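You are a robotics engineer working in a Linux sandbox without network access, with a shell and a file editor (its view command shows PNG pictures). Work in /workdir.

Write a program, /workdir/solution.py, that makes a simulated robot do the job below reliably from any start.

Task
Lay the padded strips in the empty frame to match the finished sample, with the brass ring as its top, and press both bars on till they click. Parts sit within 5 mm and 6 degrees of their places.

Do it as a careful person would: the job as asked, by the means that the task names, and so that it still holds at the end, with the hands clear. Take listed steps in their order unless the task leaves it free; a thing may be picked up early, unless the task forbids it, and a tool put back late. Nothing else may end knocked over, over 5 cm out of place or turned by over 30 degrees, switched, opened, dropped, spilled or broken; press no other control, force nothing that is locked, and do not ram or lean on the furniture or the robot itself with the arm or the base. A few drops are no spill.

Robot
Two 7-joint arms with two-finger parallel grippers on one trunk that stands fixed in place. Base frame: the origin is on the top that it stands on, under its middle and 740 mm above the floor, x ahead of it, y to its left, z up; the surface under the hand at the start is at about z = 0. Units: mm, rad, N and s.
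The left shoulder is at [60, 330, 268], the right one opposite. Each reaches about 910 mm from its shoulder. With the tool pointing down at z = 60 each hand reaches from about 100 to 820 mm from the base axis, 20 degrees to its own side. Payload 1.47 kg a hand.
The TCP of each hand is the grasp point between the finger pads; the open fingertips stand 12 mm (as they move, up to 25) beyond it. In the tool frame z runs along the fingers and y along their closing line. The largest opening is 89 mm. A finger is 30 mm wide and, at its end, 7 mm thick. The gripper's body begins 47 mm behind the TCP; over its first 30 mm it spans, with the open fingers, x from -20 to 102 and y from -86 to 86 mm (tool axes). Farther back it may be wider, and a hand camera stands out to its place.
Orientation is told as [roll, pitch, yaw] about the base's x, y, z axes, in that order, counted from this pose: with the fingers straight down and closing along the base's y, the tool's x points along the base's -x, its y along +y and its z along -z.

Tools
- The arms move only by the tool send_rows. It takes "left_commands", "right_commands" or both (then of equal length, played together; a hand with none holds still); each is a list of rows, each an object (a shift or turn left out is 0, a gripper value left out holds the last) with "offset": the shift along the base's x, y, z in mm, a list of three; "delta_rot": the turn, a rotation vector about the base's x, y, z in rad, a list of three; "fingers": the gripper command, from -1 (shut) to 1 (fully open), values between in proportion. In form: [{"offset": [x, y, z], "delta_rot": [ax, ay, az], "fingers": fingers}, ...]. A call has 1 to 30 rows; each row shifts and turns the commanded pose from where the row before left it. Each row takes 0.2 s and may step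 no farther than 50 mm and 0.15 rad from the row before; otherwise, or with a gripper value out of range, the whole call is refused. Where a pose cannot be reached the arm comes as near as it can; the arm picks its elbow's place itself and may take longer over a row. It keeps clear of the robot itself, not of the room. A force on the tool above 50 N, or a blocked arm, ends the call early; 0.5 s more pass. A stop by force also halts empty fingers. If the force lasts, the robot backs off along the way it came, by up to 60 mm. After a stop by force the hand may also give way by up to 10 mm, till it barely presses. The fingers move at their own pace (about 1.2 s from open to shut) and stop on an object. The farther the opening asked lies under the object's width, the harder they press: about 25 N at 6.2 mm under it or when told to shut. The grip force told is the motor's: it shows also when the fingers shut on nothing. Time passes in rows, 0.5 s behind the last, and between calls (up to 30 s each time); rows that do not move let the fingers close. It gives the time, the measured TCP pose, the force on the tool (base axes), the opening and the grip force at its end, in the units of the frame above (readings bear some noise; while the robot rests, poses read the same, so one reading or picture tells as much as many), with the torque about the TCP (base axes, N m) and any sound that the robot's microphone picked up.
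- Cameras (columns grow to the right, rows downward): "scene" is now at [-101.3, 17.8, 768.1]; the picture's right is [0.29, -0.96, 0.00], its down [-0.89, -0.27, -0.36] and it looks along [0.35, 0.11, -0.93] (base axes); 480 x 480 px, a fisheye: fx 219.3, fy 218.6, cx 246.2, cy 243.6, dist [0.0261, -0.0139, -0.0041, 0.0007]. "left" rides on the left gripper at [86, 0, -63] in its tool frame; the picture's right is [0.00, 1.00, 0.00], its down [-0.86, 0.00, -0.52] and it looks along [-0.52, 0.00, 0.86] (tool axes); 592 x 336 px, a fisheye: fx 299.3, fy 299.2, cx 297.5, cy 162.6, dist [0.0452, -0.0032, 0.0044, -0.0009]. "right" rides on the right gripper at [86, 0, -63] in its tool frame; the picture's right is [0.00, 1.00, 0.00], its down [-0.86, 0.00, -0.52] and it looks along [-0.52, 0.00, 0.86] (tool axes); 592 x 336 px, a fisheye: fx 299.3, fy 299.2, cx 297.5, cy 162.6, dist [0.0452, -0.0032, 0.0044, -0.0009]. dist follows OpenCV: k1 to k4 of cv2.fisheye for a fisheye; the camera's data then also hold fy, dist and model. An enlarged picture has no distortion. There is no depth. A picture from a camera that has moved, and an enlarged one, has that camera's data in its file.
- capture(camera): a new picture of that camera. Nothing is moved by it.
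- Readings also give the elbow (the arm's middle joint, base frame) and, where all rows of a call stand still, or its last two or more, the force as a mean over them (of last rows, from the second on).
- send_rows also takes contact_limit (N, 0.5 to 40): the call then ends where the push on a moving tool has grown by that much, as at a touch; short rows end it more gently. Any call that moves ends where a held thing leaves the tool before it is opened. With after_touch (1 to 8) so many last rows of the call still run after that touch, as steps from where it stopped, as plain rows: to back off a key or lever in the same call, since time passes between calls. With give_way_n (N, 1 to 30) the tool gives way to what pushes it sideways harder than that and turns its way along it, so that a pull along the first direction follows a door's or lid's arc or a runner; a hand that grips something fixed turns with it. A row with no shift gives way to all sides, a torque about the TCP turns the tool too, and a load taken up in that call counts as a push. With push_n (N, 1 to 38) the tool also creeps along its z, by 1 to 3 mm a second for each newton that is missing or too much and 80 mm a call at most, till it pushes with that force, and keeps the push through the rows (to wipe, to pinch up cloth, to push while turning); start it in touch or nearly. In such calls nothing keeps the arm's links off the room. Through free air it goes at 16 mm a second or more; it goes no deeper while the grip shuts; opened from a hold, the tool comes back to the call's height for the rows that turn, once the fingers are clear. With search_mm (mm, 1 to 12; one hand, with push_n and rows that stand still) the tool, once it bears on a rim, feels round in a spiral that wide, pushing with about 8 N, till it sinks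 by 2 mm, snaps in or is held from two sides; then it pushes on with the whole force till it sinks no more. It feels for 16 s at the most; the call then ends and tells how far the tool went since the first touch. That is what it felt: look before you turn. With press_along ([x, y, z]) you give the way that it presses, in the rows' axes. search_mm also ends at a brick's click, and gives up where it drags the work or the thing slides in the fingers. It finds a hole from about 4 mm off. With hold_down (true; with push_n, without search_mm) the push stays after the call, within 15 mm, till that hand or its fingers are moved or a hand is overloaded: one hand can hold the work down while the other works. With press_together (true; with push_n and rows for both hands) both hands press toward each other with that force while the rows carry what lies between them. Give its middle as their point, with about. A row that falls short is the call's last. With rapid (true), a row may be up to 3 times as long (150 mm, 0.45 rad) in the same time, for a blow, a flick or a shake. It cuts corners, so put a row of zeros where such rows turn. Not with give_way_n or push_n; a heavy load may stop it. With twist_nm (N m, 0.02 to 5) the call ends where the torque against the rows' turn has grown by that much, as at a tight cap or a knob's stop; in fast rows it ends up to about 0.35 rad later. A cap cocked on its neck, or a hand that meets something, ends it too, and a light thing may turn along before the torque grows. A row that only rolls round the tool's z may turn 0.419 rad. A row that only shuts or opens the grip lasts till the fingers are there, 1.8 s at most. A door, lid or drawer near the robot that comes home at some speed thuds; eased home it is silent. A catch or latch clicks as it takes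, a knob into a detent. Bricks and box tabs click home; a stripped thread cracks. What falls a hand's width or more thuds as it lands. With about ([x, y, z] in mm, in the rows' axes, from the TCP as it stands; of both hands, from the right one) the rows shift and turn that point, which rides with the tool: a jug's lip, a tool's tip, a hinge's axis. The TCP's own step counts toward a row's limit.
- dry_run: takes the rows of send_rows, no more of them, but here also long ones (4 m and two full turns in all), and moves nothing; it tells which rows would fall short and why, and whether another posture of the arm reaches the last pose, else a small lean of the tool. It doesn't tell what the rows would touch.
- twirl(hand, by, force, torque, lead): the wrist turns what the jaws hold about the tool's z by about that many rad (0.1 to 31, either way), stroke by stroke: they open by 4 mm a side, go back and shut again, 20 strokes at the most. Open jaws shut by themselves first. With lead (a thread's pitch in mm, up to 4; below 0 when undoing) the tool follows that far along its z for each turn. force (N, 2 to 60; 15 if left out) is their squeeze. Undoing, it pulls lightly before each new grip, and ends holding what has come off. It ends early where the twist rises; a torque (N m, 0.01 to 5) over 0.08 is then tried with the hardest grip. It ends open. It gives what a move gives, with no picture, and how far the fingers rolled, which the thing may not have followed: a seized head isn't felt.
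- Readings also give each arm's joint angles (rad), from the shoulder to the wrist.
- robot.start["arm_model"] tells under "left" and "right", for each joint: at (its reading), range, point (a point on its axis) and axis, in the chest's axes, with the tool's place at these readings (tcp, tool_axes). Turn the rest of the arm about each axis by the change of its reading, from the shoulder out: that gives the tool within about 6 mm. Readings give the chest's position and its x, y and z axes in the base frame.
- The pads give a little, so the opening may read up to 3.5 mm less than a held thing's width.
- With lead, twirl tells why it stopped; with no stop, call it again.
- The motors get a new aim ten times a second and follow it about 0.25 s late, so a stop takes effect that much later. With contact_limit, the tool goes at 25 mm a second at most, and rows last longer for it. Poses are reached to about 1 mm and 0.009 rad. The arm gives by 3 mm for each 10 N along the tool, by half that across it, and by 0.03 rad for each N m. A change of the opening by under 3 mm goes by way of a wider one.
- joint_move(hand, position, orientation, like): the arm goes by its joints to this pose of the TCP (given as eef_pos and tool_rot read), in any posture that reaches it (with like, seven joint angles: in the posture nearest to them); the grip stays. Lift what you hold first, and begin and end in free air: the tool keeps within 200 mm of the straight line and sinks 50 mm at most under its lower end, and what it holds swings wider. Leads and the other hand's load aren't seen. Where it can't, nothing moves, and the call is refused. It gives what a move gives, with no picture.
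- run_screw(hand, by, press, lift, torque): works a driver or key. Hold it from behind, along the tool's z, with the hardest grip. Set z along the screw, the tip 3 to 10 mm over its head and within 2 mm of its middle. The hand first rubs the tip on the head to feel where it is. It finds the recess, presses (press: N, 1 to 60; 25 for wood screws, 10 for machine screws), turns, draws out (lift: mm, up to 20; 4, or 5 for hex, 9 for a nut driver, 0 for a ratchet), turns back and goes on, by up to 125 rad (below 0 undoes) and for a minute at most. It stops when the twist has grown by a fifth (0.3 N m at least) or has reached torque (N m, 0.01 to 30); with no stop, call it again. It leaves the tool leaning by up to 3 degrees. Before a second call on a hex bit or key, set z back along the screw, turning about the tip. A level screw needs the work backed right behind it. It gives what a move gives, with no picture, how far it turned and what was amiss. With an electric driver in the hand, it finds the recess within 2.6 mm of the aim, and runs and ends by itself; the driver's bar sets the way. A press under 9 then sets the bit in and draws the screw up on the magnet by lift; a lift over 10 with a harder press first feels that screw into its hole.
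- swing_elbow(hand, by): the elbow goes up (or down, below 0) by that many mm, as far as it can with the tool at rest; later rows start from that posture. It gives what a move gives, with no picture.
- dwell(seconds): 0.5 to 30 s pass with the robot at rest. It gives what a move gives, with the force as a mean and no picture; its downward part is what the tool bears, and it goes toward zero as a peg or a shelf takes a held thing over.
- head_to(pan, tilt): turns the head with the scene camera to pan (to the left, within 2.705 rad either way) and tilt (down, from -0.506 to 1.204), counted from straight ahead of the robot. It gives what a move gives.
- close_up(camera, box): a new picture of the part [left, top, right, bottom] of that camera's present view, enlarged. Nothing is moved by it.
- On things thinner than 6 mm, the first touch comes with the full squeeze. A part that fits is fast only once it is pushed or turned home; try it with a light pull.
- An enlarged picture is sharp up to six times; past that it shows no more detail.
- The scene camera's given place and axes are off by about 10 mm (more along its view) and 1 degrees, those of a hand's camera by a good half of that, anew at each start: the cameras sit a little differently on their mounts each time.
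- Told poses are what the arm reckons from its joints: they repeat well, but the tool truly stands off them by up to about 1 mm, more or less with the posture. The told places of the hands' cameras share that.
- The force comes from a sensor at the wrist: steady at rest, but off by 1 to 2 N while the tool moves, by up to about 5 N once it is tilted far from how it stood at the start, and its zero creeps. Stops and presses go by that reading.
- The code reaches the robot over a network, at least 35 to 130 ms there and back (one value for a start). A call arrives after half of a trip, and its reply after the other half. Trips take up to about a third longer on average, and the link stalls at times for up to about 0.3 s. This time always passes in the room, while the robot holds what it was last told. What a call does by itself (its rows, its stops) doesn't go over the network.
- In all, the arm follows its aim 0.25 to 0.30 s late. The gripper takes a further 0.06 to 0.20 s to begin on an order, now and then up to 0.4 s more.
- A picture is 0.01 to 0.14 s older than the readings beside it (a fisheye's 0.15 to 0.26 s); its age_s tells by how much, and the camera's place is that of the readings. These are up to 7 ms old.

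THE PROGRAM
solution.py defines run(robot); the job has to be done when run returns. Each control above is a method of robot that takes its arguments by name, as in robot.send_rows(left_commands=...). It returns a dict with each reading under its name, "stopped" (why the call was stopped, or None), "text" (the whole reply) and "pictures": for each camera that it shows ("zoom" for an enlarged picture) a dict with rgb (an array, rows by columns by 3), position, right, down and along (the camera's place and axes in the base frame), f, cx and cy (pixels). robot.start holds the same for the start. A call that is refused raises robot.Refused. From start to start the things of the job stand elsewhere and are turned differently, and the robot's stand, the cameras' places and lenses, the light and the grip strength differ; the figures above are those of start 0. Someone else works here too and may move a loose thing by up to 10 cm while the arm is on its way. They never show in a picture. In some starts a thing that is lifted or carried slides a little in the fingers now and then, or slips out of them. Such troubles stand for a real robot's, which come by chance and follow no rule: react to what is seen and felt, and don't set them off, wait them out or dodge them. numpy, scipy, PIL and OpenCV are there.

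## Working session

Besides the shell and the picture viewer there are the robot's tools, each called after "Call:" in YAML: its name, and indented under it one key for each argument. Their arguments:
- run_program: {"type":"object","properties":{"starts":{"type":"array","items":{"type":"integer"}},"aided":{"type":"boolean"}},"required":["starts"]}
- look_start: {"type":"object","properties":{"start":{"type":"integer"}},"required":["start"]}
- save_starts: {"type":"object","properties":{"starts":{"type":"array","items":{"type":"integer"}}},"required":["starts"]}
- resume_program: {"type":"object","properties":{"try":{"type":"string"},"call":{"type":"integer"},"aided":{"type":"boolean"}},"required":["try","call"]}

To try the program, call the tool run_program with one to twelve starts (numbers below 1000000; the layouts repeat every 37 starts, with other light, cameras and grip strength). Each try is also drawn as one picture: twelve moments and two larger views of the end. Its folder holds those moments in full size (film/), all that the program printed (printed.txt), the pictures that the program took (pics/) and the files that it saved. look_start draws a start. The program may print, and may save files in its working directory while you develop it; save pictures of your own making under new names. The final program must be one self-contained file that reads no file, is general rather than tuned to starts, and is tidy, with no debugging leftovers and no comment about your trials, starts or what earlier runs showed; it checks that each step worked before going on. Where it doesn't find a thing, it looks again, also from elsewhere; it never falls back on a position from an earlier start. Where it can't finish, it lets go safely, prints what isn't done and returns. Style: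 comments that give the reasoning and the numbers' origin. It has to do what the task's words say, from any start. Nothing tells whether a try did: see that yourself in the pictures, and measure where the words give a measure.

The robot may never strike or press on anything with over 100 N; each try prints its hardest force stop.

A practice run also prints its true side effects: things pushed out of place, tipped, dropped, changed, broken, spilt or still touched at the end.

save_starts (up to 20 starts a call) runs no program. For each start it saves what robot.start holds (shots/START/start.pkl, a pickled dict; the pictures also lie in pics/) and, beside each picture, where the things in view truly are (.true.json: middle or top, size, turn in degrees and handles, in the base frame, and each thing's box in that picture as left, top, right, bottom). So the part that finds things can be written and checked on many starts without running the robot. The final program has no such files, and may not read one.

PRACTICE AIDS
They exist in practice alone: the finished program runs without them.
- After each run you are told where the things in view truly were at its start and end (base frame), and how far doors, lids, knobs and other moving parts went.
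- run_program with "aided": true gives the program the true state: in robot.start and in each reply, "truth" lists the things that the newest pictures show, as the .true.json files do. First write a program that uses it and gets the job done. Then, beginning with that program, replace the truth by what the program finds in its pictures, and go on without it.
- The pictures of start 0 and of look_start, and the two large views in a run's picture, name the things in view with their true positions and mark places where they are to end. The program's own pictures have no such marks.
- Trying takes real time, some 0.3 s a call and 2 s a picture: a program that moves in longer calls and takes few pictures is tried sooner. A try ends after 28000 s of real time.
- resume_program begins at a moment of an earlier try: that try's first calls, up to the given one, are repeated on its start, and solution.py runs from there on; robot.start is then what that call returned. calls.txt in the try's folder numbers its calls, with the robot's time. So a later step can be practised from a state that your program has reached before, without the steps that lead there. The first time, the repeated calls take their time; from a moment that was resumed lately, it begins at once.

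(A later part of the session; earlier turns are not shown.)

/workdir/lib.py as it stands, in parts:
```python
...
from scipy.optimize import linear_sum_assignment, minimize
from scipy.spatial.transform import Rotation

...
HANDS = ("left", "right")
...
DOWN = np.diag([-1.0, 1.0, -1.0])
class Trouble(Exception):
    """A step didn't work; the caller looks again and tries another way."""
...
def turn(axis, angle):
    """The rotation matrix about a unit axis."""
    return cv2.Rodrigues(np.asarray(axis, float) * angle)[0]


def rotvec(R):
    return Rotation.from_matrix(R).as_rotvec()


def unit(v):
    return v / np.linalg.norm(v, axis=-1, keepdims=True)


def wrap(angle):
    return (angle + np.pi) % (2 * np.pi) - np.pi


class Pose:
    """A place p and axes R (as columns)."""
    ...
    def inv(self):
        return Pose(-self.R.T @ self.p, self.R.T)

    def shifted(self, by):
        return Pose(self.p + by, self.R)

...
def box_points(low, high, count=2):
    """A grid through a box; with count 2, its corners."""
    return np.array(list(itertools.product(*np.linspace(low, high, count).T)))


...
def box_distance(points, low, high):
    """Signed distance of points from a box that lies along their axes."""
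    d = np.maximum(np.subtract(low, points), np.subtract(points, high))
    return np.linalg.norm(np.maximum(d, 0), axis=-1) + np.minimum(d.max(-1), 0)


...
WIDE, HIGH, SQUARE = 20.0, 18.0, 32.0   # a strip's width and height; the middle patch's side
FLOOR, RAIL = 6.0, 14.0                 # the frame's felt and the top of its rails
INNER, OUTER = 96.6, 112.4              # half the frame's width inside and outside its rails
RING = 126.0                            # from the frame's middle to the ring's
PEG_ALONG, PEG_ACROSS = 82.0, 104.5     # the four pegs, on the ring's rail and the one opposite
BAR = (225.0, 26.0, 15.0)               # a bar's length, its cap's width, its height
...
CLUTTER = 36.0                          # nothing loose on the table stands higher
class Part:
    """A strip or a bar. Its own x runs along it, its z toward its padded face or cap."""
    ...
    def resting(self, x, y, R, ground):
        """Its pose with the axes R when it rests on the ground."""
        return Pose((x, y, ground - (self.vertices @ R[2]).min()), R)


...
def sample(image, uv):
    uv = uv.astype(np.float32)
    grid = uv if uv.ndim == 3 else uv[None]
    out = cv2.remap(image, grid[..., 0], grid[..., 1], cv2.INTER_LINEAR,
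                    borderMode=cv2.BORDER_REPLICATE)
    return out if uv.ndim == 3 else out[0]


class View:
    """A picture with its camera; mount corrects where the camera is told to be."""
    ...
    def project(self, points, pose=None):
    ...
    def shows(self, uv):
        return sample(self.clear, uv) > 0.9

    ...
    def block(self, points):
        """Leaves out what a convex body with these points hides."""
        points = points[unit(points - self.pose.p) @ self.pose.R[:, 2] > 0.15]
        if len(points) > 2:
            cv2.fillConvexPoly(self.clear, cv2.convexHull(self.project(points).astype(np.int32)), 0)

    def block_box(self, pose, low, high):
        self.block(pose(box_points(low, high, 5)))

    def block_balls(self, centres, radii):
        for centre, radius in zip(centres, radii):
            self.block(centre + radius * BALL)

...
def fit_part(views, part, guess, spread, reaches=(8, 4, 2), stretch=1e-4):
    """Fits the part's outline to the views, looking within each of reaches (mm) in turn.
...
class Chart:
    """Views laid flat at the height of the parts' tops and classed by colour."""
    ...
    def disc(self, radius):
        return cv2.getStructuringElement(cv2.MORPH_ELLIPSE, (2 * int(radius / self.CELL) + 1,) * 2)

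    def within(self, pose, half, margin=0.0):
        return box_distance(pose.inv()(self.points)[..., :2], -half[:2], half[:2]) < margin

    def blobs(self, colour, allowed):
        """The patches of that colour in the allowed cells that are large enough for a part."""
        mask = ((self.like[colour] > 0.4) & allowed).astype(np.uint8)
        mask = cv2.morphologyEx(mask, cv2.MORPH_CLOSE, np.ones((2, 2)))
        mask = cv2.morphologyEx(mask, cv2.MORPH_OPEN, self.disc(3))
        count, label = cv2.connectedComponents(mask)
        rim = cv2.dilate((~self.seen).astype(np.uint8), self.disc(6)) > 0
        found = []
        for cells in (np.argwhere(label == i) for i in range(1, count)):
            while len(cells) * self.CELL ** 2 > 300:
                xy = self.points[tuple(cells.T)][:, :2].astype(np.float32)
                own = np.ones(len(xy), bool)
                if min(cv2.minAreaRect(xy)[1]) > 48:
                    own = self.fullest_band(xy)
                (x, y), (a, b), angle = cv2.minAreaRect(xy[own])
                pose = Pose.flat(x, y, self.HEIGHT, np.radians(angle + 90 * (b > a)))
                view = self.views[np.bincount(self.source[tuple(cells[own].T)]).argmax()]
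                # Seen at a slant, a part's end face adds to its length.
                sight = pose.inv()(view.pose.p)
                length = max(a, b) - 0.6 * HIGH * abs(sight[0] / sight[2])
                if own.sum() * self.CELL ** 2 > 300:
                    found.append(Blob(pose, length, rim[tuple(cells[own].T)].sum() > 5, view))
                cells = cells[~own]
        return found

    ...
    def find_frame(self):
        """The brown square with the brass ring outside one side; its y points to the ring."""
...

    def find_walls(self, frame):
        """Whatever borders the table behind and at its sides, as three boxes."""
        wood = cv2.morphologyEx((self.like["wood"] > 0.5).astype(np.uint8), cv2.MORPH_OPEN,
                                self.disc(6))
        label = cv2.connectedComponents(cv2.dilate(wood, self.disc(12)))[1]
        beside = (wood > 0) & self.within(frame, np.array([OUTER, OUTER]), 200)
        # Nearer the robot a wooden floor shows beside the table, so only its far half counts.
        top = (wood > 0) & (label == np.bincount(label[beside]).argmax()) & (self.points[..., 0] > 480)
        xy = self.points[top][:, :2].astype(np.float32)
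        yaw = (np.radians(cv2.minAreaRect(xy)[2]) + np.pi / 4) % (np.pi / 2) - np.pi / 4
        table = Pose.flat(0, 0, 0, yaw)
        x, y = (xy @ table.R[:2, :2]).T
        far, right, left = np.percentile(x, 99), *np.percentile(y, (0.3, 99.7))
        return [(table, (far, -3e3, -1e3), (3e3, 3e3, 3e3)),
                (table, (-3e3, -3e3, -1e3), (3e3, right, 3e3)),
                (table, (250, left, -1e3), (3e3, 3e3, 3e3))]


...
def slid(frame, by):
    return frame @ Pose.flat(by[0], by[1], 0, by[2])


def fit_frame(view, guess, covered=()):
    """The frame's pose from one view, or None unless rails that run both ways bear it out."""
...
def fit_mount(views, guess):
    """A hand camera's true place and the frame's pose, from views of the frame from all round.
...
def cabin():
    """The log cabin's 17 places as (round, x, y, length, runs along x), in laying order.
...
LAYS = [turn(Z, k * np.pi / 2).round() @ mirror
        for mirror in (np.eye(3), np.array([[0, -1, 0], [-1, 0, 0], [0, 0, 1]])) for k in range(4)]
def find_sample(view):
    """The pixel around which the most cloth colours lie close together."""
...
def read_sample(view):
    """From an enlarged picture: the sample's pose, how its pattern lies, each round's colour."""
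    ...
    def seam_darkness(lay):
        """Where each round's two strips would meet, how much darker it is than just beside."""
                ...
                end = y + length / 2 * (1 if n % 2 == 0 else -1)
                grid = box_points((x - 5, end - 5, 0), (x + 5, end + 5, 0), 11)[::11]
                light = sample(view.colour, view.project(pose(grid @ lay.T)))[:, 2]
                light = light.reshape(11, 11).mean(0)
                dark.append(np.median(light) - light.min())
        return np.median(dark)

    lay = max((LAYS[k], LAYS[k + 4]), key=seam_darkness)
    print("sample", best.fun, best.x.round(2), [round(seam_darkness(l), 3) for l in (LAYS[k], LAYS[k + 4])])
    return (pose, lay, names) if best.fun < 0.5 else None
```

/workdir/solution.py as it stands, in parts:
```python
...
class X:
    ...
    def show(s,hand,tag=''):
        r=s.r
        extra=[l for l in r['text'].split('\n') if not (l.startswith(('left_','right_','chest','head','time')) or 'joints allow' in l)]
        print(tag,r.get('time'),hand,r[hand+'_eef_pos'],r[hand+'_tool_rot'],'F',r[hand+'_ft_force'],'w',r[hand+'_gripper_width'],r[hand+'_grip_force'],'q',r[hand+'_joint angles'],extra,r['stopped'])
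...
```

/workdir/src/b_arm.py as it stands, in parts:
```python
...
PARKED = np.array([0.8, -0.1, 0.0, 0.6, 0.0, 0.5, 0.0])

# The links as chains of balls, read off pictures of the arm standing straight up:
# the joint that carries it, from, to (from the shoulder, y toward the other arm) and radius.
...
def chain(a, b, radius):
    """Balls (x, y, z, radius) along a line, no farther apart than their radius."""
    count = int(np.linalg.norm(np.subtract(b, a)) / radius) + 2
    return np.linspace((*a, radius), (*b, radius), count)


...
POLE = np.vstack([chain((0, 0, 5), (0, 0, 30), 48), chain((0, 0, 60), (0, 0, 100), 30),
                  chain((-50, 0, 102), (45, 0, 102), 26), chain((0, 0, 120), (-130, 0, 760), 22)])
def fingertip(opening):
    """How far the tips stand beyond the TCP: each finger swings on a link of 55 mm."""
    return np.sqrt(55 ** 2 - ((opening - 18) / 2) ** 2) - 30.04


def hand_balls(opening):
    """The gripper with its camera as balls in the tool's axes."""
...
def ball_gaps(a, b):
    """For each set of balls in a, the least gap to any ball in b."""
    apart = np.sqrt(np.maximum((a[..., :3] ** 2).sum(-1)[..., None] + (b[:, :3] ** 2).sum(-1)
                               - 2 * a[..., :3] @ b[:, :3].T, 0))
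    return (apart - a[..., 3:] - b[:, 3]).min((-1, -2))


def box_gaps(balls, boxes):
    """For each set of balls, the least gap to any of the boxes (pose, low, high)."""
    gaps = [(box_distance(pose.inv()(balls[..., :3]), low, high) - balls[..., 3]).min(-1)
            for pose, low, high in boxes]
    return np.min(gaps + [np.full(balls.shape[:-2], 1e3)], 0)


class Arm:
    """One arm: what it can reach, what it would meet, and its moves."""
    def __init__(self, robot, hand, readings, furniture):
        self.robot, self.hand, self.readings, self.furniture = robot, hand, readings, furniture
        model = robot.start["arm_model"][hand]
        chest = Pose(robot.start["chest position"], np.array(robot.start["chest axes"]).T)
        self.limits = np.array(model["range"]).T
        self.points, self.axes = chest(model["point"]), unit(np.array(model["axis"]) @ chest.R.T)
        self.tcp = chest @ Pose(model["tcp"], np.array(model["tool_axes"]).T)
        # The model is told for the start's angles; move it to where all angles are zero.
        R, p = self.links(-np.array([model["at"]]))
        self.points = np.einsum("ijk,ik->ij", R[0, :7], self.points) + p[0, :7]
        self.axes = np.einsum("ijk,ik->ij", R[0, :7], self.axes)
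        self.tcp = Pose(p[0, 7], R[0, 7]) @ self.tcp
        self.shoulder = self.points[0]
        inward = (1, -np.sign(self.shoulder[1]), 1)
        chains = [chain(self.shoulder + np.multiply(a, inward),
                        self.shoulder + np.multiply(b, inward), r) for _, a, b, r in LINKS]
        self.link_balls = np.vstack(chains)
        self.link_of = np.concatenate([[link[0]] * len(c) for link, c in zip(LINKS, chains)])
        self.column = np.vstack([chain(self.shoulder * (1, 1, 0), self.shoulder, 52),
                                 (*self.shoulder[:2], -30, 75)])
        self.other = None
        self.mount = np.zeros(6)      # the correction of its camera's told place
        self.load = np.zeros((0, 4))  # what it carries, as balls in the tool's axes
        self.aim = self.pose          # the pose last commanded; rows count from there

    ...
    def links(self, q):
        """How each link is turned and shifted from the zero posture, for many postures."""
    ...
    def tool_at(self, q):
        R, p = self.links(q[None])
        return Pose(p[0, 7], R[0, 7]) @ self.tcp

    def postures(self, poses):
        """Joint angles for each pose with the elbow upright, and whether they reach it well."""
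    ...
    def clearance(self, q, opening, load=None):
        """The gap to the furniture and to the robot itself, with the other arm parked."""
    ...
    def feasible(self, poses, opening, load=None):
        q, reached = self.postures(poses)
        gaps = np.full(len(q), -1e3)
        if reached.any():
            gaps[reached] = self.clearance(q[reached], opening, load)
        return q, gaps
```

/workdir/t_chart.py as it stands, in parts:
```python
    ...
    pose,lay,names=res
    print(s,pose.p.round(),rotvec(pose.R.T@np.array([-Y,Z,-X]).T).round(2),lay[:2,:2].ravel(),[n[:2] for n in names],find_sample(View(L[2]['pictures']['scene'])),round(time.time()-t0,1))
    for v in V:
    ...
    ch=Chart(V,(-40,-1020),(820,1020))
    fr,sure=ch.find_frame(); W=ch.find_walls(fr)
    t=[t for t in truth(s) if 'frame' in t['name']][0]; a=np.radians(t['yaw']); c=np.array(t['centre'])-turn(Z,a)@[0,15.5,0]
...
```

View /workdir/v/a.png

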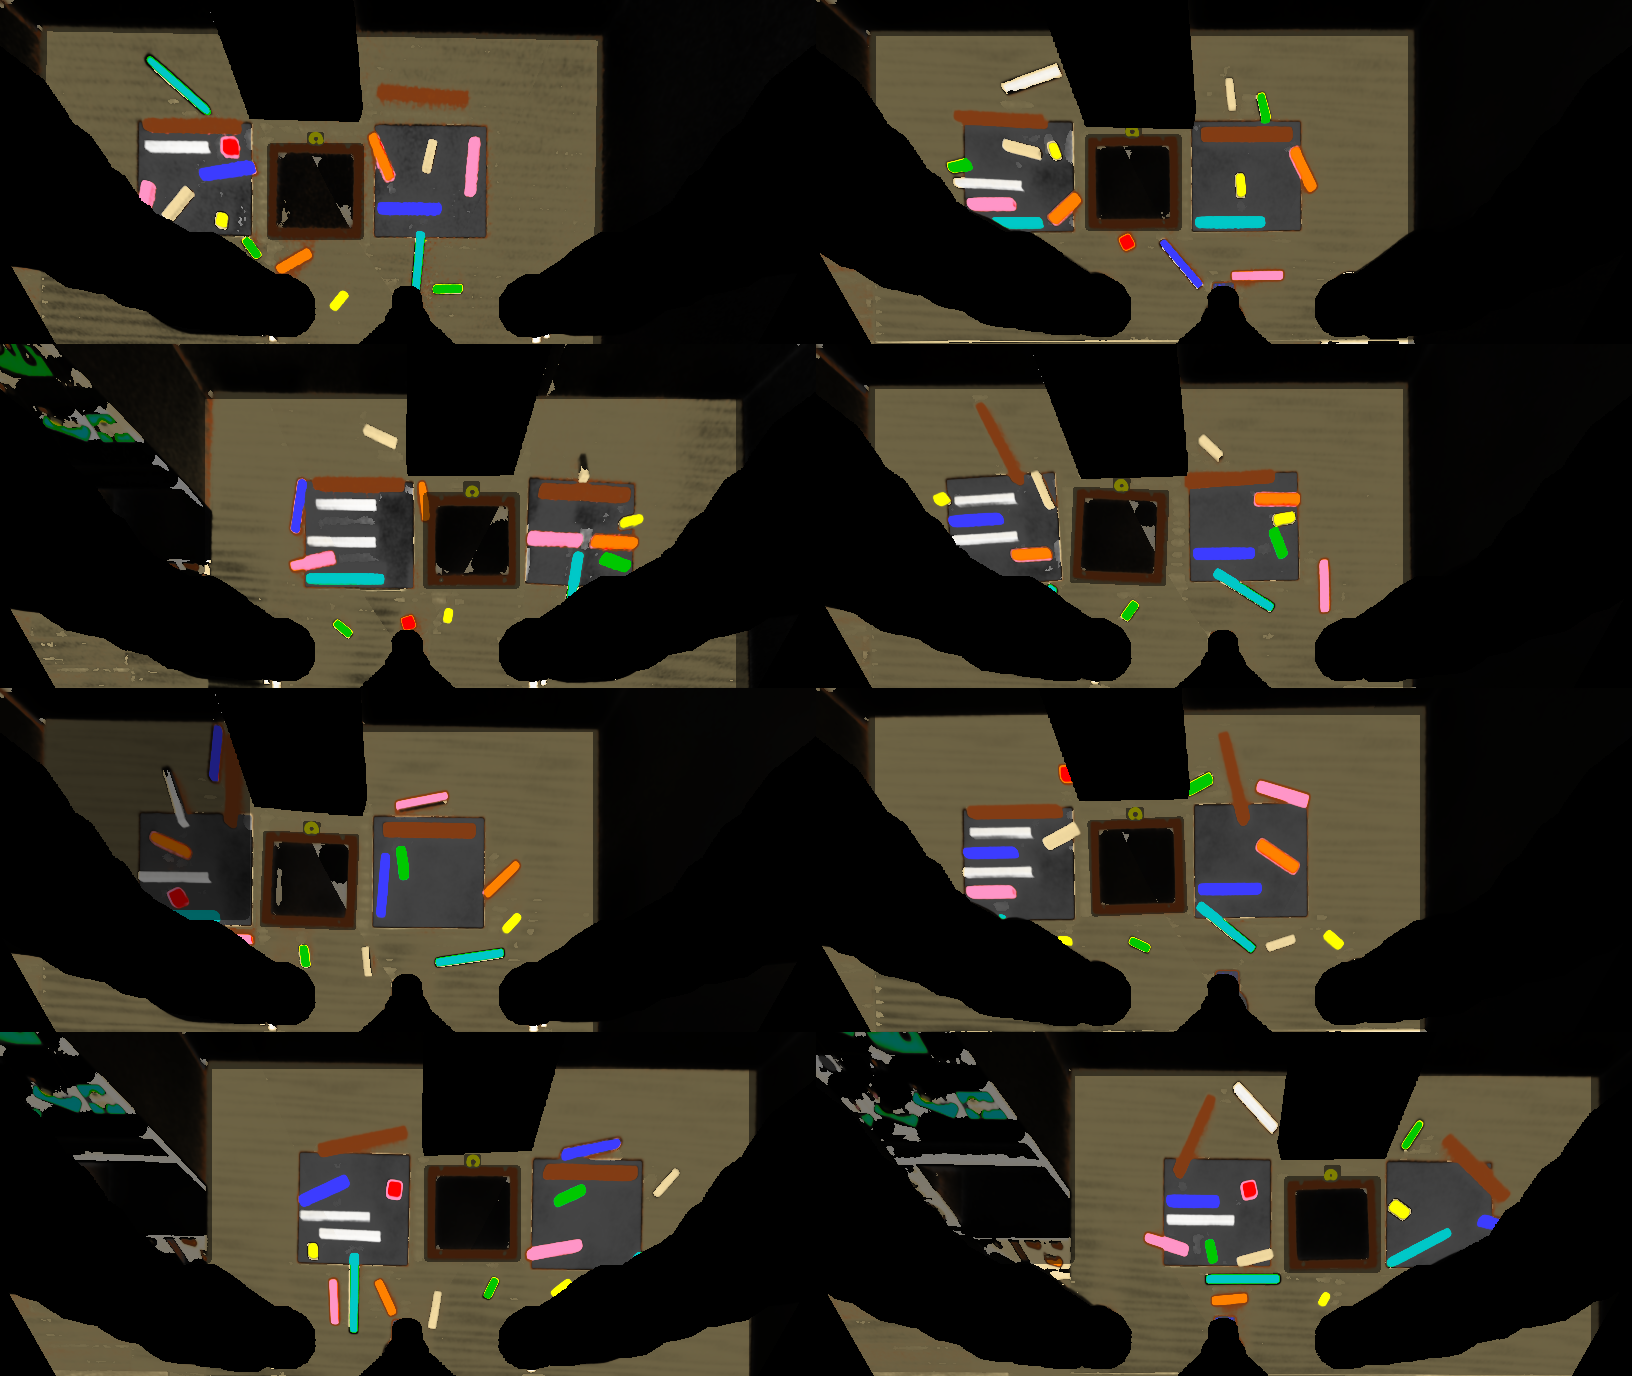

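```bash
cd /workdir; python3 - <<'E'
s=open('/workdir/src/d_chart.py').read()
s=s.replace("""        mask = cv2.morphologyEx(mask, cv2.MORPH_CLOSE, np.ones((2, 2)))
        mask = cv2.morphologyEx(mask, cv2.MORPH_OPEN, self.disc(3))
""","""        # Where two colours meet, their blend makes a thin line of a third; opening drops it.
        mask = cv2.morphologyEx(cv2.medianBlur(mask, 3), cv2.MORPH_OPEN, self.disc(5))
""")
a=s.index("    def find_walls"); b=s.index("        xy = self.points[top]")
s=s[:a]+'''    def find_walls(self):
        """Whatever borders the table behind and at its sides, as three boxes."""
        wood = cv2.morphologyEx((self.like["wood"] > 0.3).astype(np.uint8), cv2.MORPH_OPEN,
                                self.disc(18))
        # Nearer the robot a wooden floor shows beside the table, so only its far half counts.
        top = (wood > 0) & (self.points[..., 0] > 480)
'''+s[b:]
s=s.replace('''    print("sample", best.fun, best.x.round(2), [round(seam_darkness(l), 3) for l in (LAYS[k], LAYS[k + 4])])
    return (pose, lay, names) if best.fun < 0.5 else None''','''    return (pose, lay, names) if best.fun < 0.15 else None''')
open('/workdir/src/d_chart.py','w').write(s)
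s=open('/workdir/t_chart.py').read()
s=s.replace("find_walls(fr)","find_walls()").replace("    print(s,pose","    0 and print(s,pose")
open('/workdir/t_chart.py','w').write(s)
s=open('/workdir/src/b_arm.py').read()
s=s.replace("""        self.load = np""","""        self.tip_error = 0.0          # how much farther its tips reach than the camera says
        self.load = np""")
s+='''
    def call(self, control, **arguments):
        try:
            reply = getattr(self.robot, control)(**arguments)
        except self.robot.Refused as why:
            raise Trouble(f"{control} was refused: {why}") from None
        self.readings.update(reply)
        return reply

    def move(self, *poses, opening=None, step=30.0, **options):
        """In straight lines through the poses, step mm a row; the fingers move meanwhile."""
        rows, last = [], self.aim
        for pose in poses:
            shift, twist = pose.p - last.p, rotvec(pose.R @ last.R.T)
            count = int(max(np.linalg.norm(shift) / step, np.linalg.norm(twist) / 0.1)) + 1
            rows += [{"offset": (shift / count).tolist(), "delta_rot": (twist / count).tolist()}
                     for _ in range(count)]
            last = pose
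        if opening is not None:
            rows[0]["fingers"] = opening / 44.5 - 1
        reply = self.call("send_rows", **{self.hand + "_commands": rows}, **options)
        strayed = np.linalg.norm(self.pose.p - last.p) > 4
        self.aim = self.pose if reply["stopped"] or strayed else last
        if not options and (reply["stopped"] or strayed):
            raise Trouble(f"the {self.hand} arm fell short: {reply['stopped']}")
        return reply

    def feel(self, pose, newtons=4.0):
        """Slowly to the pose, stopping at a touch; tells whether it got there freely."""
        reply = self.move(pose, step=5.0, contact_limit=newtons)
        return not reply["stopped"] and np.linalg.norm(self.pose.p - pose.p) < 3

    def settle(self, pose, within=0.35):
        """The joints stick about a millimetre short of their aim, so it aims past by the miss."""
        rest = self.force
        for _ in range(3):
            shift, twist = pose.p - self.pose.p, rotvec(pose.R @ self.pose.R.T)
            if (max(np.abs(shift).max(), 80 * np.abs(twist).max()) < within
                    or np.linalg.norm(self.force - rest) > 5):
                break
            self.move(Pose(self.aim.p + shift, turn(twist, 1.0) @ self.aim.R))

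    def grip(self, opening):
        self.call("send_rows", **{self.hand + "_commands": [{"fingers": opening / 44.5 - 1}]})

    def passable(self, a, b):
        """Whether the joints can go straight from a to b, no nearer to things than at its ends."""
        q = np.linspace(a, b, int(np.abs(b - a).max() / 0.04) + 2)
        gaps, hand = self.clearance(q, self.opening), self.balls(q, self.opening)[1]
        heights = (hand[..., 2] - hand[..., 3]).min(1)
        R, p = self.links(q)
        tcp = R[:, 7] @ self.tcp.p + p[:, 7]
        # The last two are joint_move's own bounds of 200 and 50 mm, with a margin.
        return (gaps.min() > min(15, gaps[0], gaps[-1]) - 2
                and heights.min() > min(CLUTTER + 10, heights[0], heights[-1]) - 2
                and np.linalg.norm(tcp - np.linspace(tcp[0], tcp[-1], len(q)), axis=1).max() < 180
                and tcp[:, 2].min() > min(tcp[0, 2], tcp[-1, 2]) - 40)

    def route(self, goal):
        """The postures on the quickest free way to goal; low ways are preferred."""
        start = self.q
        if self.passable(start, goal):
            return [goal]
        poses = []
        for share in (0, 0.33, 0.5, 0.67, 1):
            tool = self.tool_at(start + share * (goal - start))
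            out = (tool.p - self.shoulder) * (1, 1, 0)
            R = turn(Z, np.arctan2(-tool.R[0, 1], tool.R[1, 1])) @ DOWN
            for z, pull in itertools.product((125, 210, 360), (0, 1)):
                p = tool.p + pull * (380 * unit(out) - out)
                poses.append(Pose((p[0], p[1], z), R))
        q, gaps = self.feasible(poses, self.opening)
        nodes = np.vstack([start, goal, PARKED, q[gaps > 10]])
        heights = np.array([self.tool_at(n).p[2] for n in nodes])
        # Seconds at 0.8 rad/s and one for each stop; a dropped part falls less from a low way.
        cost = np.abs(nodes[:, None] - nodes).max(-1) / 0.8 + 1 + heights / 200
        checked = set()
        while True:
            total, before = dijkstra(cost, indices=0, return_predecessors=True)
            if np.isinf(total[1]):
                raise Trouble(f"the {self.hand} arm finds no free way")
            way = [1]
            while way[0]:
                way.insert(0, before[way[0]])
            for leg in zip(way, way[1:]):
                if leg not in checked and not self.passable(*nodes[list(leg)]):
                    cost[leg] = np.inf
                    break
                checked.add(leg)
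            else:
                return list(nodes[way[1:]])

    def joint_move(self, q, pose=None):
        pose = pose or self.tool_at(q)
        rpy = Rotation.from_matrix(pose.R @ DOWN).as_euler("xyz")
        reply = self.call("joint_move", hand=self.hand, position=pose.p.tolist(),
                          orientation=rpy.tolist(), like=q.tolist())
        self.aim = self.pose if reply["stopped"] else pose
        if reply["stopped"]:
            raise Trouble(f"the {self.hand} arm was stopped: {reply['stopped']}")

    def park(self):
        if np.abs(self.q - PARKED)[:6].max() > 0.25:
            for q in self.route(np.append(PARKED[:6], self.q[6] / 2)):
                self.joint_move(q)

    def travel(self, pose):
        """To the pose through free air, once the other arm is out of the way."""
        self.other.park()
        q, reached = self.postures([pose])
        if not reached[0]:
            raise Trouble(f"the {self.hand} arm can't reach {pose.p.round()}")
        way = self.route(q[0])
        for via in way[:-1]:
            self.joint_move(via)
        self.joint_move(way[-1], pose)

    def look(self, box=None):
        """A picture from the hand, without what the fingers and the robot's own body hide."""
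        # A picture is up to 0.26 s old, so the arm must have stood still for that long.
        self.call("dwell", seconds=0.5)
        if box:
            picture = self.robot.close_up(camera=self.hand, box=box)["pictures"]["zoom"]
        else:
            picture = self.robot.capture(camera=self.hand)["pictures"][self.hand]
        view = View(picture, self.mount)
        y, tip = self.opening / 2, fingertip(self.opening)
        for s, (x, thick, back) in itertools.product((1, -1), ((16, 9, -1), (16, 19, 16),
                                                               (18, 30, 36), (20, 45, 52))):
            view.block_box(self.pose, (-x, s * (y - 0.5), -45), (x, s * (y + thick), tip - back))
        body = np.vstack([POLE, self.column, self.other.column])
        view.block_balls(body[:, :3], body[:, 3])
        return view
'''
open('/workdir/src/b_arm.py','w').write(s)
s=open('/workdir/src/a_base.py').read()
s=s.replace("from scipy.spatial","from scipy.sparse.csgraph import dijkstra\nfrom scipy.spatial")
open('/workdir/src/a_base.py','w').write(s)
E
cat > src/e_job.py <<'E'


# ---------------------------------------------------------------------------- the job

DEPTH = 5.5       # how far the tips reach down a strip's sides; it drops that far when let go
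ASIDE = 3.5       # how far off its place a strip is lowered: more than all errors together
OVERRUN = 0.4     # how far past its place it is slid, which closes up the ones before it
TIPPED = 0.95     # a strip on its side falls onto its backing from atan(9 / 10) = 0.73 rad on
HOVER = 112.0     # from this height the hand's camera sees all four rails
TOP = FLOOR + HIGH


@dataclass
class Grasp:
    arm: Arm
    tool: Pose
    held: Pose      # the part in the tool's axes
    width: float
    direct: bool    # held like this, the part can go straight to its place


def upright(pose):
    return pose.R[2, 2] > 0.75


def load_of(part, held):
    """A held part as balls in the tool's axes."""
    radius = part.half[2] + 2
    ends = held([(radius - 2 - part.half[0], 0, 0), (part.half[0] + 2 - radius, 0, 0)])
    return chain(*ends, radius)


def lifted(tool, by):
    """Drawn back along the fingers."""
    return tool.shifted(-by * tool.R[:, 2])


class Job:
    def __init__(self, robot):
        self.robot, self.readings, self.furniture = robot, dict(robot.start), []
        self.arms = [Arm(robot, hand, self.readings, self.furniture) for hand in HANDS]
        self.arms[0].other, self.arms[1].other = self.arms[::-1]
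        self.scene_mount = np.zeros(6)
        self.frame = self.sample = self.lay = self.chart = None
        self.parts = []

    # ------------------------------------------------------------------------ finding things

    def scene(self, box=None):
        if box is None:
            return View(self.robot.capture(camera="scene")["pictures"]["scene"], self.scene_mount)
        reply = self.robot.close_up(camera="scene", box=[int(np.clip(v, 0, 480)) for v in box])
        return View(reply["pictures"]["zoom"], self.scene_mount)

    def block_sample(self, view):
        view.block_box(self.sample, (-130, -150, -50), (130, 150, 20))

    def read_the_sample(self):
        """Looks up the pattern, enlarged so that its seams show."""
        for pan in (0.0, 0.3, -0.3):
            # At this tilt the picture's middle rows hold the whole table and the easel.
            self.robot.head_to(pan=pan, tilt=1.1)
            self.robot.dwell(seconds=0.5)
            u, v = find_sample(self.scene())
            found = read_sample(self.scene((u - 45, v - 45, u + 45, v + 45)))
            if found:
                break
        else:
            raise Trouble("the sample can't be made out")
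        if pan:
            self.robot.head_to(pan=0.0, tilt=1.1)
            self.robot.dwell(seconds=0.5)
        self.sample, self.lay, colours = found
        for n, x, y, length, along_x in cabin():
            along = self.lay @ (X if along_x else Y)
            slot = Pose(self.lay @ (x, y, FLOOR + HIGH / 2), np.array([along, np.cross(Z, along), Z]).T)
            self.parts.append(Part(colours[n], (length, WIDE if n else SQUARE, HIGH), slot))
        for side in (1, -1):
            self.parts.append(Part("brown", BAR, Pose((0, side * PEG_ACROSS, RAIL + BAR[2] / 2))))

    def survey(self):
        """Charts the table from the scene camera, with both arms out of the way."""
        for arm in self.arms:
            arm.park()
        views = [self.scene(box) for box in ((50, 135, 260, 345), (146, 120, 346, 320),
                                             (232, 135, 442, 345))]
        body = np.vstack([POLE] + [arm.body() for arm in self.arms])
        for view in views:
            view.block_balls(body[:, :3], body[:, 3] + 8)
            self.block_sample(view)
        self.chart = Chart(views, (-40, -1020), (820, 1020))
        # The easel: the leaning sample with all behind it, and the ledge that it stands on.
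        foot = Pose.flat(*self.sample.p[:2], 0, np.arctan2(*self.sample.R[1::-1, 0]))
        self.furniture[:] = self.chart.find_walls() + [
            (self.sample, (-118, -125, -200), (118, 145, 8)), (foot, (-105, -75, 0), (105, 150, 35))]

    def calibrate(self, arm):
        """Finds the hand camera's true place, and with it the frame's; then feels for the felt."""
        for _ in range(3):
            bearing = np.arctan2(*(self.frame.p - arm.shoulder)[1::-1])
            views, turns = [], (0.5, 1.7, 2.9, 4.1, 5.5)
            for k, psi in enumerate(turns):
                z = (215, 150)[k % 2]
                # The camera's axis leans 0.55 rad back toward the tool from 86 mm beside it.
                poses = [Pose.flat(*self.frame.p[:2], z, bearing + psi + more)
                         @ Pose(X * (86 - 0.42 * (z + 50)), DOWN) for more in (0, 0.25, -0.25)]
                poses = [p.shifted(-back * turn(Z, bearing) @ X) for back in (0, 50, 100) for p in poses]
                good = np.flatnonzero(arm.feasible(poses, arm.opening)[1] > 10)
                if len(good):
                    arm.travel(poses[good[0]])
                    views.append(arm.look())
                    if len(views) == 1:
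                        self.spot_frame(views[0])
            found = len(views) >= 3 and fit_mount(views, self.frame)
            if found:
                arm.mount, self.frame = found
                break
            self.survey()
            self.spot_frame(self.chart)
        else:
            raise Trouble(f"the {arm.hand} hand's views of the frame don't agree")
        R = turn(Z, np.arctan2(-arm.pose.R[0, 1], arm.pose.R[1, 1]) - 0.3) @ DOWN
        poses = [Pose(self.frame.p + (FLOOR + fingertip(0)) * Z + back * turn(Z, bearing) @ X, R)
                 for back in (0, -60, 60)]
        good = np.flatnonzero(arm.feasible(poses, 0)[1] > 5)
        if len(good):
            touch = poses[good[0]]
            arm.travel(lifted(touch, 70))
            arm.move(lifted(touch, 14), opening=0)
            arm.grip(0)
            if not arm.feel(lifted(touch, -4), 2.5):
                arm.tip_error = np.clip(arm.pose.p[2] - touch.p[2], -2.5, 2.5)
            arm.move(lifted(touch, 90), opening=34)

    def spot_frame(self, source):
        """Finds the frame roughly in a chart or a view, wherever it lies there."""
        if isinstance(source, View):
            self.block_sample(source)
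            source = Chart([source], self.frame.p[:2] - 260, self.frame.p[:2] + 260)
        found = source.find_frame()
        if found is None:
            return False
        frame, ring_seen = found
        if not ring_seen:
            if self.frame is None:
                return False
            quarters = np.round(wrap(self.frame.yaw - frame.yaw) / (np.pi / 2))
            frame = slid(frame, (0, 0, quarters * np.pi / 2))
        self.frame = frame
        return True

    def check_frame(self, arm, view):
        """Measures the frame anew: sliding strips in shifts it, and someone may have moved it."""
        covered = [np.sign(p.slot.p[1]) for p in self.parts if p.is_bar and p.done]
        found = fit_frame(view, self.frame, covered)
        if found is None:
            poses = [arm.pose.shifted((0, 0, up)) for up in (120, 70)]
            for pose, gap in zip(poses, arm.feasible(poses, arm.opening)[1]):
                if gap > 5:
                    arm.move(pose)
                    self.spot_frame(arm.look())
                    break
            return False
        self.frame = found
        return True

    def blobs(self, chart, colour):
        """The chart's patches of a colour that may be loose parts."""
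        allowed = np.ones(chart.seen.shape, bool)
        for pose, low, high in self.furniture:
            allowed &= box_distance(pose.inv()(chart.points), low, high) > -5
        if colour == "brown":
            allowed &= ~chart.within(self.frame, np.array([OUTER, OUTER]), 9)
        if colour == "yellow":
            allowed &= ~chart.within(self.frame @ Pose(Y * RING), np.array([17, 17]))
        for part in self.parts:
            if part.done and part.colour == colour:
                allowed &= ~chart.within(self.frame @ part.slot, part.half, 7)
        return chart.blobs(colour, allowed)

    def assign(self, chart, parts):
        """Gives these parts the chart's patches that suit their lengths and are no other's."""
        for colour in {part.colour for part in parts}:
            wanted = [part for part in parts if part.colour == colour]
            others = [p for p in self.parts if p.colour == colour and p.pose and p not in wanted]
            blobs = [b for b in self.blobs(chart, colour)
                     if all(p.done or np.linalg.norm((p.pose.p - b.pose.p)[:2]) > 28 for p in others)]
            cost = np.full((len(wanted), len(blobs) + len(wanted)), 30.0)
            for (i, part), (j, blob) in itertools.product(enumerate(wanted), enumerate(blobs)):
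                short = part.size[0] - blob.length
                cost[i, j] = 12 + short / 10 if blob.cut and short > 12 else abs(short)
            for i, j in zip(*linear_sum_assignment(cost)):
                if j < len(blobs):
                    wanted[i].pose = Pose(blobs[j].pose.p * (1, 1, 0) + 13 * Z, blobs[j].pose.R)

    def resurvey(self):
        self.survey()
        loose = [part for part in self.parts if not part.done]
        for part in loose:
            part.pose = None
        self.assign(self.chart, loose)

    def search(self, part):
        """Looks with the hands where the scene camera can't, then over all the rest."""
        unseen = np.where(self.chart.seen, 0.02, 1.0) * (self.chart.points[..., 0] > 20)
        for pose, low, high in self.furniture:
            unseen *= box_distance(pose.inv()(self.chart.points), low, high) > 0
        body = np.vstack([POLE[:2]] + [arm.column[:1] for arm in self.arms])
        unseen *= ball_gaps(np.dstack([self.chart.points, 0 * unseen])[:, :, None], body) > 25
        unseen *= self.chart.within(Pose(self.frame.p * Y), np.array([900, 700]))
        for _ in range(14):
            worth = cv2.GaussianBlur(unseen, (0, 0), 80 / Chart.CELL)
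            target = self.chart.points.reshape(-1, 3)[worth.argmax()]
            unseen[self.chart.within(Pose(target), np.array([40, 40]))] = 0
            try:
                view = self.look_at(target)
            except Trouble:
                continue
            self.block_sample(view)
            missing = [p for p in self.parts if not p.done and p.pose is None]
            self.assign(Chart([view], target[:2] - 280, target[:2] + 280), missing)
            if part.pose:
                return
            near = self.chart.within(Pose(target), np.array([120, 120]), 100)
            unseen[near & view.shows(view.project(self.chart.points))] = 0
        raise Trouble(f"{part} is nowhere to be seen")

    def look_at(self, target):
        """A wide view of a place from whichever hand gets there soonest."""
        poses = [Pose.flat(*target[:2], 250, yaw) @ Pose(X * back, DOWN)
                 for back in (-40, -110, -170) for yaw in np.arange(0, 2 * np.pi, np.pi / 6)]
        ways = []
        for arm in self.arms:
            q, gaps = arm.feasible(poses, arm.opening)
            ways += [(np.abs(q[i] - arm.q).max() / 4 + i // 12, arm.hand, i, arm)
                     for i in np.flatnonzero(gaps > 15)]
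        if not ways:
            raise Trouble(f"no hand can look at {target.round()}")
        *_, i, arm = min(ways)
        arm.travel(poses[i])
        return arm.look()

    def fit_lying(self, views, part, pose, spread, **options):
        """The best fit among the ways that a part can lie there."""
        ways = [np.eye(3)] + [turn(X, a) for a in (np.pi / 2, -np.pi / 2, np.pi)]
        if part.size[0] < 40:
            # So short a piece shows its direction poorly, and may even stand on end.
            ways = [turn(Z, a) @ R for R in ways + [turn(Y, np.pi / 2), turn(Y, -np.pi / 2)]
                    for a in np.arange(4) * np.pi / 4]
        fits = []
        for R in ways:
            guess = part.resting(*pose.p[:2], turn(Z, pose.yaw) @ R, pose.p[2] - HIGH / 2)
            fits.append(fit_part(views, part, guess, spread, **options))
            if fits[-1].score > 0.8:
                break
        return max(fits, key=lambda fit: fit.score)

    def locate(self, part, view):
        """Finds the part in a hand's view near where it was last seen, telling it by its length."""
        self.block_sample(view)
        around = part.pose.p[:2]
        blobs = self.blobs(Chart([view], around - 240, around + 240), part.colour)
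        twin = [p for p in self.parts if p.colour == part.colour and p is not part and not p.done]
        for blob in sorted(blobs, key=lambda b: np.linalg.norm(b.pose.p[:2] - around)):
            short = part.size[0] - blob.length
            if short < -35 or (short > 35 and not blob.cut):
                continue
            guess = Pose(blob.pose.p * (1, 1, 0) + 13 * Z, blob.pose.R)
            fit = self.fit_lying([view], part, guess, (8, 4, 3, 0.06, 0.05, 0.2), stretch=0.1)
            if fit.score > 0.35 and abs(fit.length - part.size[0]) < 10:
                part.pose = fit.pose
                return True
            if twin and twin[0].pose and abs(fit.length - twin[0].size[0]) < 10 and fit.score > 0.35:
                if np.linalg.norm(twin[0].pose.p - fit.pose.p) > 40:
                    # The two of this colour were taken for each other from afar.
                    part.pose, twin[0].pose = twin[0].pose, fit.pose
            elif blob.cut and short > 0 and np.linalg.norm(blob.pose.p[:2] - around) > 25:
                part.pose = guess
        return False

    # ------------------------------------------------------------------------ taking and moving

    def slot_tools(self, part, held):
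        """The tool's poses with the part in its place, either way round."""
        return [self.frame @ part.slot @ Pose(R=turn(Z, a)) @ held.inv() for a in (0, np.pi)]

    def overlooks(self, tool):
        """Poses turned like tool whose camera stands just inside the frame's nearest rail."""
        R = turn(Z, np.arctan2(-tool.R[0, 1], tool.R[1, 1])) @ DOWN
        middle = self.frame.p + 32 * R[:, 0] + HOVER * Z
        toward = (tool.p - middle) * (1, 1, 0)
        return [Pose(middle + share * toward, R) for share in (0, 0.4, 0.8)]

    def way_in(self, arm, part, held):
        """A pose to look at the frame from and the pose that lays the part, or None."""
        ways = []
        for tool in self.slot_tools(part, held):
            poses = [tool, lifted(tool, 40)] + self.overlooks(tool)
            q, gaps = arm.feasible(poses, part.size[1] + 8, np.zeros((0, 4)))
            for i in (2, 3, 4):
                if min(gaps[0], gaps[1], gaps[i] - 5) > 0:
                    cost = np.abs(q[i] - arm.q).max() + i + max(0, 25 - gaps[0]) / 10
                    ways.append((cost, poses[i], tool))
        return min(ways, key=lambda way: way[0])[1:] if ways else None

    def best_grasp(self, part, pose=None):
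        """The best way to take the part as it lies, from above and across its narrow way."""
        pose = pose or part.pose
        up = np.abs(pose.R[2]).argmax()
        # A part that isn't upright is taken by its face and backing, so that it can be tipped.
        closings = [2] if up != 2 else [1, 0] if part.size[0] == part.size[1] else [1]
        options = []
        for closing, flip in itertools.product(closings, (1, -1)):
            z, y = pose.R[:, up] * np.sign(pose.R[2, up]), flip * pose.R[:, closing]
            top = Pose(pose.p + z * part.half[up], np.array([np.cross(y, z), y, z]).T)
            half, width = part.half[3 - up - closing], part.size[closing]
            depth = DEPTH if upright(pose) else 7.0
            # The camera sees 68 mm along a held part on its own side; the end must show.
            best = min(0, 68 - half) if not part.is_bar else 0
            offsets = {best, *(s * max(0, half - 14) for s in (-1, -0.6, -0.3, 0.3, 0.6, 1))}
            for offset, lean in itertools.product(offsets, (0, 0.3, -0.3, 0.6, -0.6)):
                tips = top @ Pose((offset, 0, -depth), turn(Y, lean) @ DOWN)
                plain = lean == 0 and best - 0.31 * half <= offset <= best + (half < 50) * 0.31 * half
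                options.append((lifted(tips, fingertip(width)), width, plain and upright(pose),
                                abs(offset - best) / 15 + abs(lean) * 10))
        near = [(p.pose, -p.half, p.half) for p in self.parts if p.pose and p is not part]
        hand = hand_balls(options[0][1] + 12)
        balls = np.array([np.column_stack([o[0](hand[:, :3]), hand[:, 3]]) for o in options])
        crowding = np.maximum(0, 4 - box_gaps(balls, near)) * 2
        crowding += 100 * ((balls[..., 2] - balls[..., 3]).min(1) < 2)
        ranked = []
        for arm in self.arms:
            tools = [o[0] for o in options]
            q, gaps = arm.feasible(tools + [lifted(t, 45) for t in tools], options[0][1] + 12,
                                   np.zeros((0, 4)))
            gaps = gaps.reshape(2, -1).min(0)
            for i in np.flatnonzero(gaps > 0):
                cost = (options[i][3] + crowding[i] + max(0, 20 - gaps[i]) / 5
                        + np.abs(q[i] - arm.q).max() + 2 * (arm.pose.p[2] > 800))
                ranked.append((cost, arm, *options[i][:3]))
        best = (60, None)
        for cost, arm, tool, width, plain in sorted(ranked, key=lambda r: r[0]):
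            if cost >= best[0]:
                break
            held = tool.inv() @ pose
            direct = plain and self.way_in(arm, part, held) is not None
            if cost + 25 * (not direct) < best[0]:
                best = (cost + 25 * (not direct),
                        Grasp(arm, lifted(tool, arm.tip_error), held.shifted(Z * arm.tip_error),
                              width, direct))
        if best[1] is None:
            raise Trouble(f"no hand can get at {part}")
        return best[1]

    def side_view(self, grasp):
        """A view from above and beside the grasp, which with the one from above gives the height."""
        arm = grasp.arm
        R = turn(Z, np.arctan2(-grasp.tool.R[0, 1], grasp.tool.R[1, 1])) @ DOWN
        middle = Pose(grasp.tool(grasp.held.p) * (1, 1, 0), R)
        poses = [middle @ Pose((x, s * y, -z)) for z in (150, 220)
                 for x, y in ((0, 75), (50, 75), (-40, 75), (0, 40), (70, 0), (-30, 0)) for s in (1, -1)]
        q, gaps = arm.feasible(poses, arm.opening)
        cost = np.arange(len(poses)) // 2 + np.abs(q - arm.q)[:, :6].max(1) + 100 * (gaps < 10)
        if cost.min() > 100:
            return self.look_at(middle.p)
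        arm.travel(poses[cost.argmin()])
        return arm.look()

    def take(self, part):
        """Looks at the part from two places, grips it and lifts it clear."""
        for _ in range(3):
            if part.pose is None:
                self.resurvey()
            if part.pose is None:
                self.search(part)
            before = part.pose
            try:
                first = self.side_view(self.best_grasp(part))
            except Trouble:
                first = self.look_at(part.pose.p)
            if self.locate(part, first):
                break
            if part.pose is before:
                first = self.look_at(part.pose.p)
                if self.locate(part, first):
                    break
            if part.pose is before:
                part.pose = None
        else:
            raise Trouble(f"{part} isn't where it seemed to be")
        grasp = self.best_grasp(part)
        arm = grasp.arm
        self.approach(grasp)
        views = [first, arm.look()]
        spread = (6, 4, 5, 0.15, 0.12, 0.1)
        fit = fit_part(views, part, part.pose, spread, (5, 3, 1.5))
        if fit.score < 0.8:
            along = part.pose.R[:, 0] if abs(part.pose.R[2, 0]) < 0.7 else part.pose.R[:, 1]
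            flat = Pose.flat(*fit.pose.p, np.arctan2(along[1], along[0]))
            fit = max(fit, self.fit_lying(views, part, flat, spread, reaches=(6, 4, 2.5, 1.5)),
                      key=lambda f: f.score)
        note("fit", part, fit.pose, score=fit.score)
        if fit.score < 0.4:
            raise Trouble(f"two views of {part} don't agree")
        part.pose = fit.pose
        grasp = self.best_grasp(part)
        arm = grasp.arm
        self.approach(grasp)
        if not arm.feel(grasp.tool):
            arm.move(lifted(grasp.tool, 60))
            raise Trouble(f"a finger came down on something beside {part}")
        arm.settle(grasp.tool, 0.5)
        arm.grip(0)
        gripped = arm.opening
        note("grip", arm.pose, want=grasp.tool.p, width=gripped, direct=grasp.direct)
        # The pads give up to 3.5 mm; a strip that reads under 18.8 lies on its side.
        if not -3.5 < gripped - grasp.width < 1:
            arm.grip(grasp.width + 12)
            arm.move(lifted(grasp.tool, 60))
            raise Trouble(f"the fingers shut to {gripped:.1f} mm on {part}")
        grasp.held = arm.pose.inv() @ part.pose
        grasp.held.p[1] = 0
        arm.load = load_of(part, grasp.held)
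        lowest = (arm.pose(arm.load[:, :3])[:, 2] - arm.load[:, 3]).min()
        arm.move(arm.aim.shifted(Z * 12), arm.aim.shifted(Z * (CLUTTER + 18 - lowest)), step=15)
        self.still_held(grasp, part)
        return grasp

    def approach(self, grasp):
        """To 45 mm short of the grasp, with 6 mm of room at each finger."""
        arm, above = grasp.arm, lifted(grasp.tool, 45)
        near = np.abs(arm.postures([above])[0][0] - arm.q).max() < 0.5
        if not near:
            arm.travel(above)
        arm.move(above, opening=grasp.width + 12)
        if abs(arm.opening - grasp.width - 12) > 2:
            arm.grip(grasp.width + 12)

    def still_held(self, grasp, part):
        if grasp.arm.opening < grasp.width - 5:
            raise Trouble(f"{part} slipped out of the fingers")

    def in_hand(self, grasp, part, view):
        """Measures how the held part sits: between the pads it can only slide and pitch."""
        arm = grasp.arm
        fits = []
        for along in (0, 7, -7, 15, -15):
            guess = arm.pose @ grasp.held @ Pose(X * along)
            fits.append(fit_part([view], part, guess, (5, 0.5, 2.5, 0.002, 0.08, 0.005), (5, 2.5, 1)))
            if fits[-1].score > 0.7:
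                break
        fit = max(fits, key=lambda f: f.score)
        note("in hand", grasp.held, arm.pose.inv() @ fit.pose, score=fit.score)
        if fit.score < 0.3:
            raise Trouble(f"{part} doesn't sit in the fingers as it was taken")
        grasp.held = arm.pose.inv() @ fit.pose

    def set_down(self, grasp, part):
        """Puts the part on bare table where it can be taken better, tipping it toward upright."""
        arm, now = grasp.arm, grasp.arm.pose @ grasp.held
        up = np.abs(part.pose.R[2]).argmax()
        y = grasp.held.R[1].round()
        z = np.eye(3)[up] * np.sign(part.pose.R[2, up])
        level = np.array([np.cross(y, z), y, z])
        # Rolled about x, the face that looks along +y or -y comes up.
        way = 0 if upright(part.pose) else level[1, 2] or 1
        bare = self.chart.like["wood"] > 0.5
        bare = cv2.morphologyEx(bare.astype(np.uint8), cv2.MORPH_CLOSE, self.chart.disc(3)) > 0
        bare &= ~self.chart.within(self.frame, np.array([OUTER, RING + 15]), 10)
        bare &= self.chart.points[..., 0] > 60
        for other in self.parts:
            if other.pose and other is not part and not other.done:
                bare &= ~self.chart.within(Pose.flat(*other.pose.p, other.pose.yaw), other.half, 5)
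        for pose, low, high in self.furniture:
            bare &= box_distance(pose.inv()(self.chart.points), low, high) > 0
        room = cv2.distanceTransform(np.pad(bare, 1).astype(np.uint8), cv2.DIST_L2, 5)[1:-1, 1:-1]
        room *= Chart.CELL
        balls = np.vstack([hand_balls(grasp.width + 8), arm.load])
        places = self.chart.points[::12, ::12][room[::12, ::12] > 30] * (1, 1, 0)
        spots = []
        for yaw in np.arange(0, 2 * np.pi, np.pi / 8):
            rest = part.resting(0, 0, turn(Z, yaw) @ turn(X, way * TIPPED) @ level, 0)
            centres = (rest @ grasp.held.inv())(balls[:, :3])
            low = centres[:, 2] - balls[:, 3] < CLUTTER
            cells = (places[:, None] + centres[low] - self.chart.points[0, 0])[..., 1::-1] / Chart.CELL
            spare = (sample(room, cells) - balls[low, 3]).min(1)
            spots += [(np.linalg.norm(p - now.p) / 200 + np.linalg.norm(p - self.frame.p) / 100
                       - min(s, 40) / 15, rest.shifted(p), yaw)
                      for p, s in zip(places, spare) if s > 14]
        spots = sorted(spots, key=lambda s: s[0])[:900]
        tools = [s[1] @ grasp.held.inv() for s in spots]
        q, gaps = arm.feasible(tools + [t.shifted(Z * 60) for t in tools], grasp.width + 8)
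        gaps = gaps.reshape(2, -1).min(0)
        order = sorted(np.flatnonzero(gaps > 12), key=lambda i: spots[i][0] + np.abs(q[i] - arm.q).max())
        if not order:
            raise Trouble(f"there is no room to put {part} down")

        def outcome(i):
            rest, yaw = spots[i][1:]
            return part.resting(*rest.p[:2], turn(Z, yaw) @ turn(X, way * np.pi / 2) @ level, 0)

        def handy(i):
            try:
                return self.best_grasp(part, outcome(i)).direct
            except Trouble:
                return False

        placers = [a for a in self.arms if self.way_in(a, part, Pose(Z * 28, DOWN))]
        likely = [i for i in order if any(270 < np.hypot(*(spots[i][1].p - a.shoulder)[:2]) < 660
                                          for a in placers)]
        i = next((i for i in likely[:12] if handy(i)), order[0])
        tool = tools[i]
        note("set down", spots[i][1], tool, way=way)
        arm.travel(tool.shifted(Z * 60))
        self.still_held(grasp, part)
        arm.move(tool.shifted(Z * 28))
        arm.feel(tool.shifted(Z * -6), 2.0)
        note("down", arm.pose, want=tool.p, force=arm.force)
        if arm.pose.p[2] > tool.p[2] + 12:
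            arm.move(tool.shifted(Z * 60))
            self.chart.like["wood"][self.chart.within(Pose(spots[i][1].p), np.array([60, 60]))] = 0
            raise Trouble(f"something lies where {part} was to go")
        arm.move(arm.aim.shifted(Z * 1.5))
        arm.grip(grasp.width + 6)
        arm.load, part.pose = np.zeros((0, 4)), outcome(i)
        out = lifted(arm.aim, 25)
        arm.move(out, out.shifted(Z * 50), step=12)

    # ------------------------------------------------------------------------ laying

    def over_frame(self, grasp, part):
        """Carries the part over the frame and measures both; gives the pose that lays it."""
        arm = grasp.arm
        for _ in range(3):
            way = self.way_in(arm, part, grasp.held)
            if way is None:
                break
            arm.travel(way[0])
            self.still_held(grasp, part)
            view = arm.look()
            self.in_hand(grasp, part, view)
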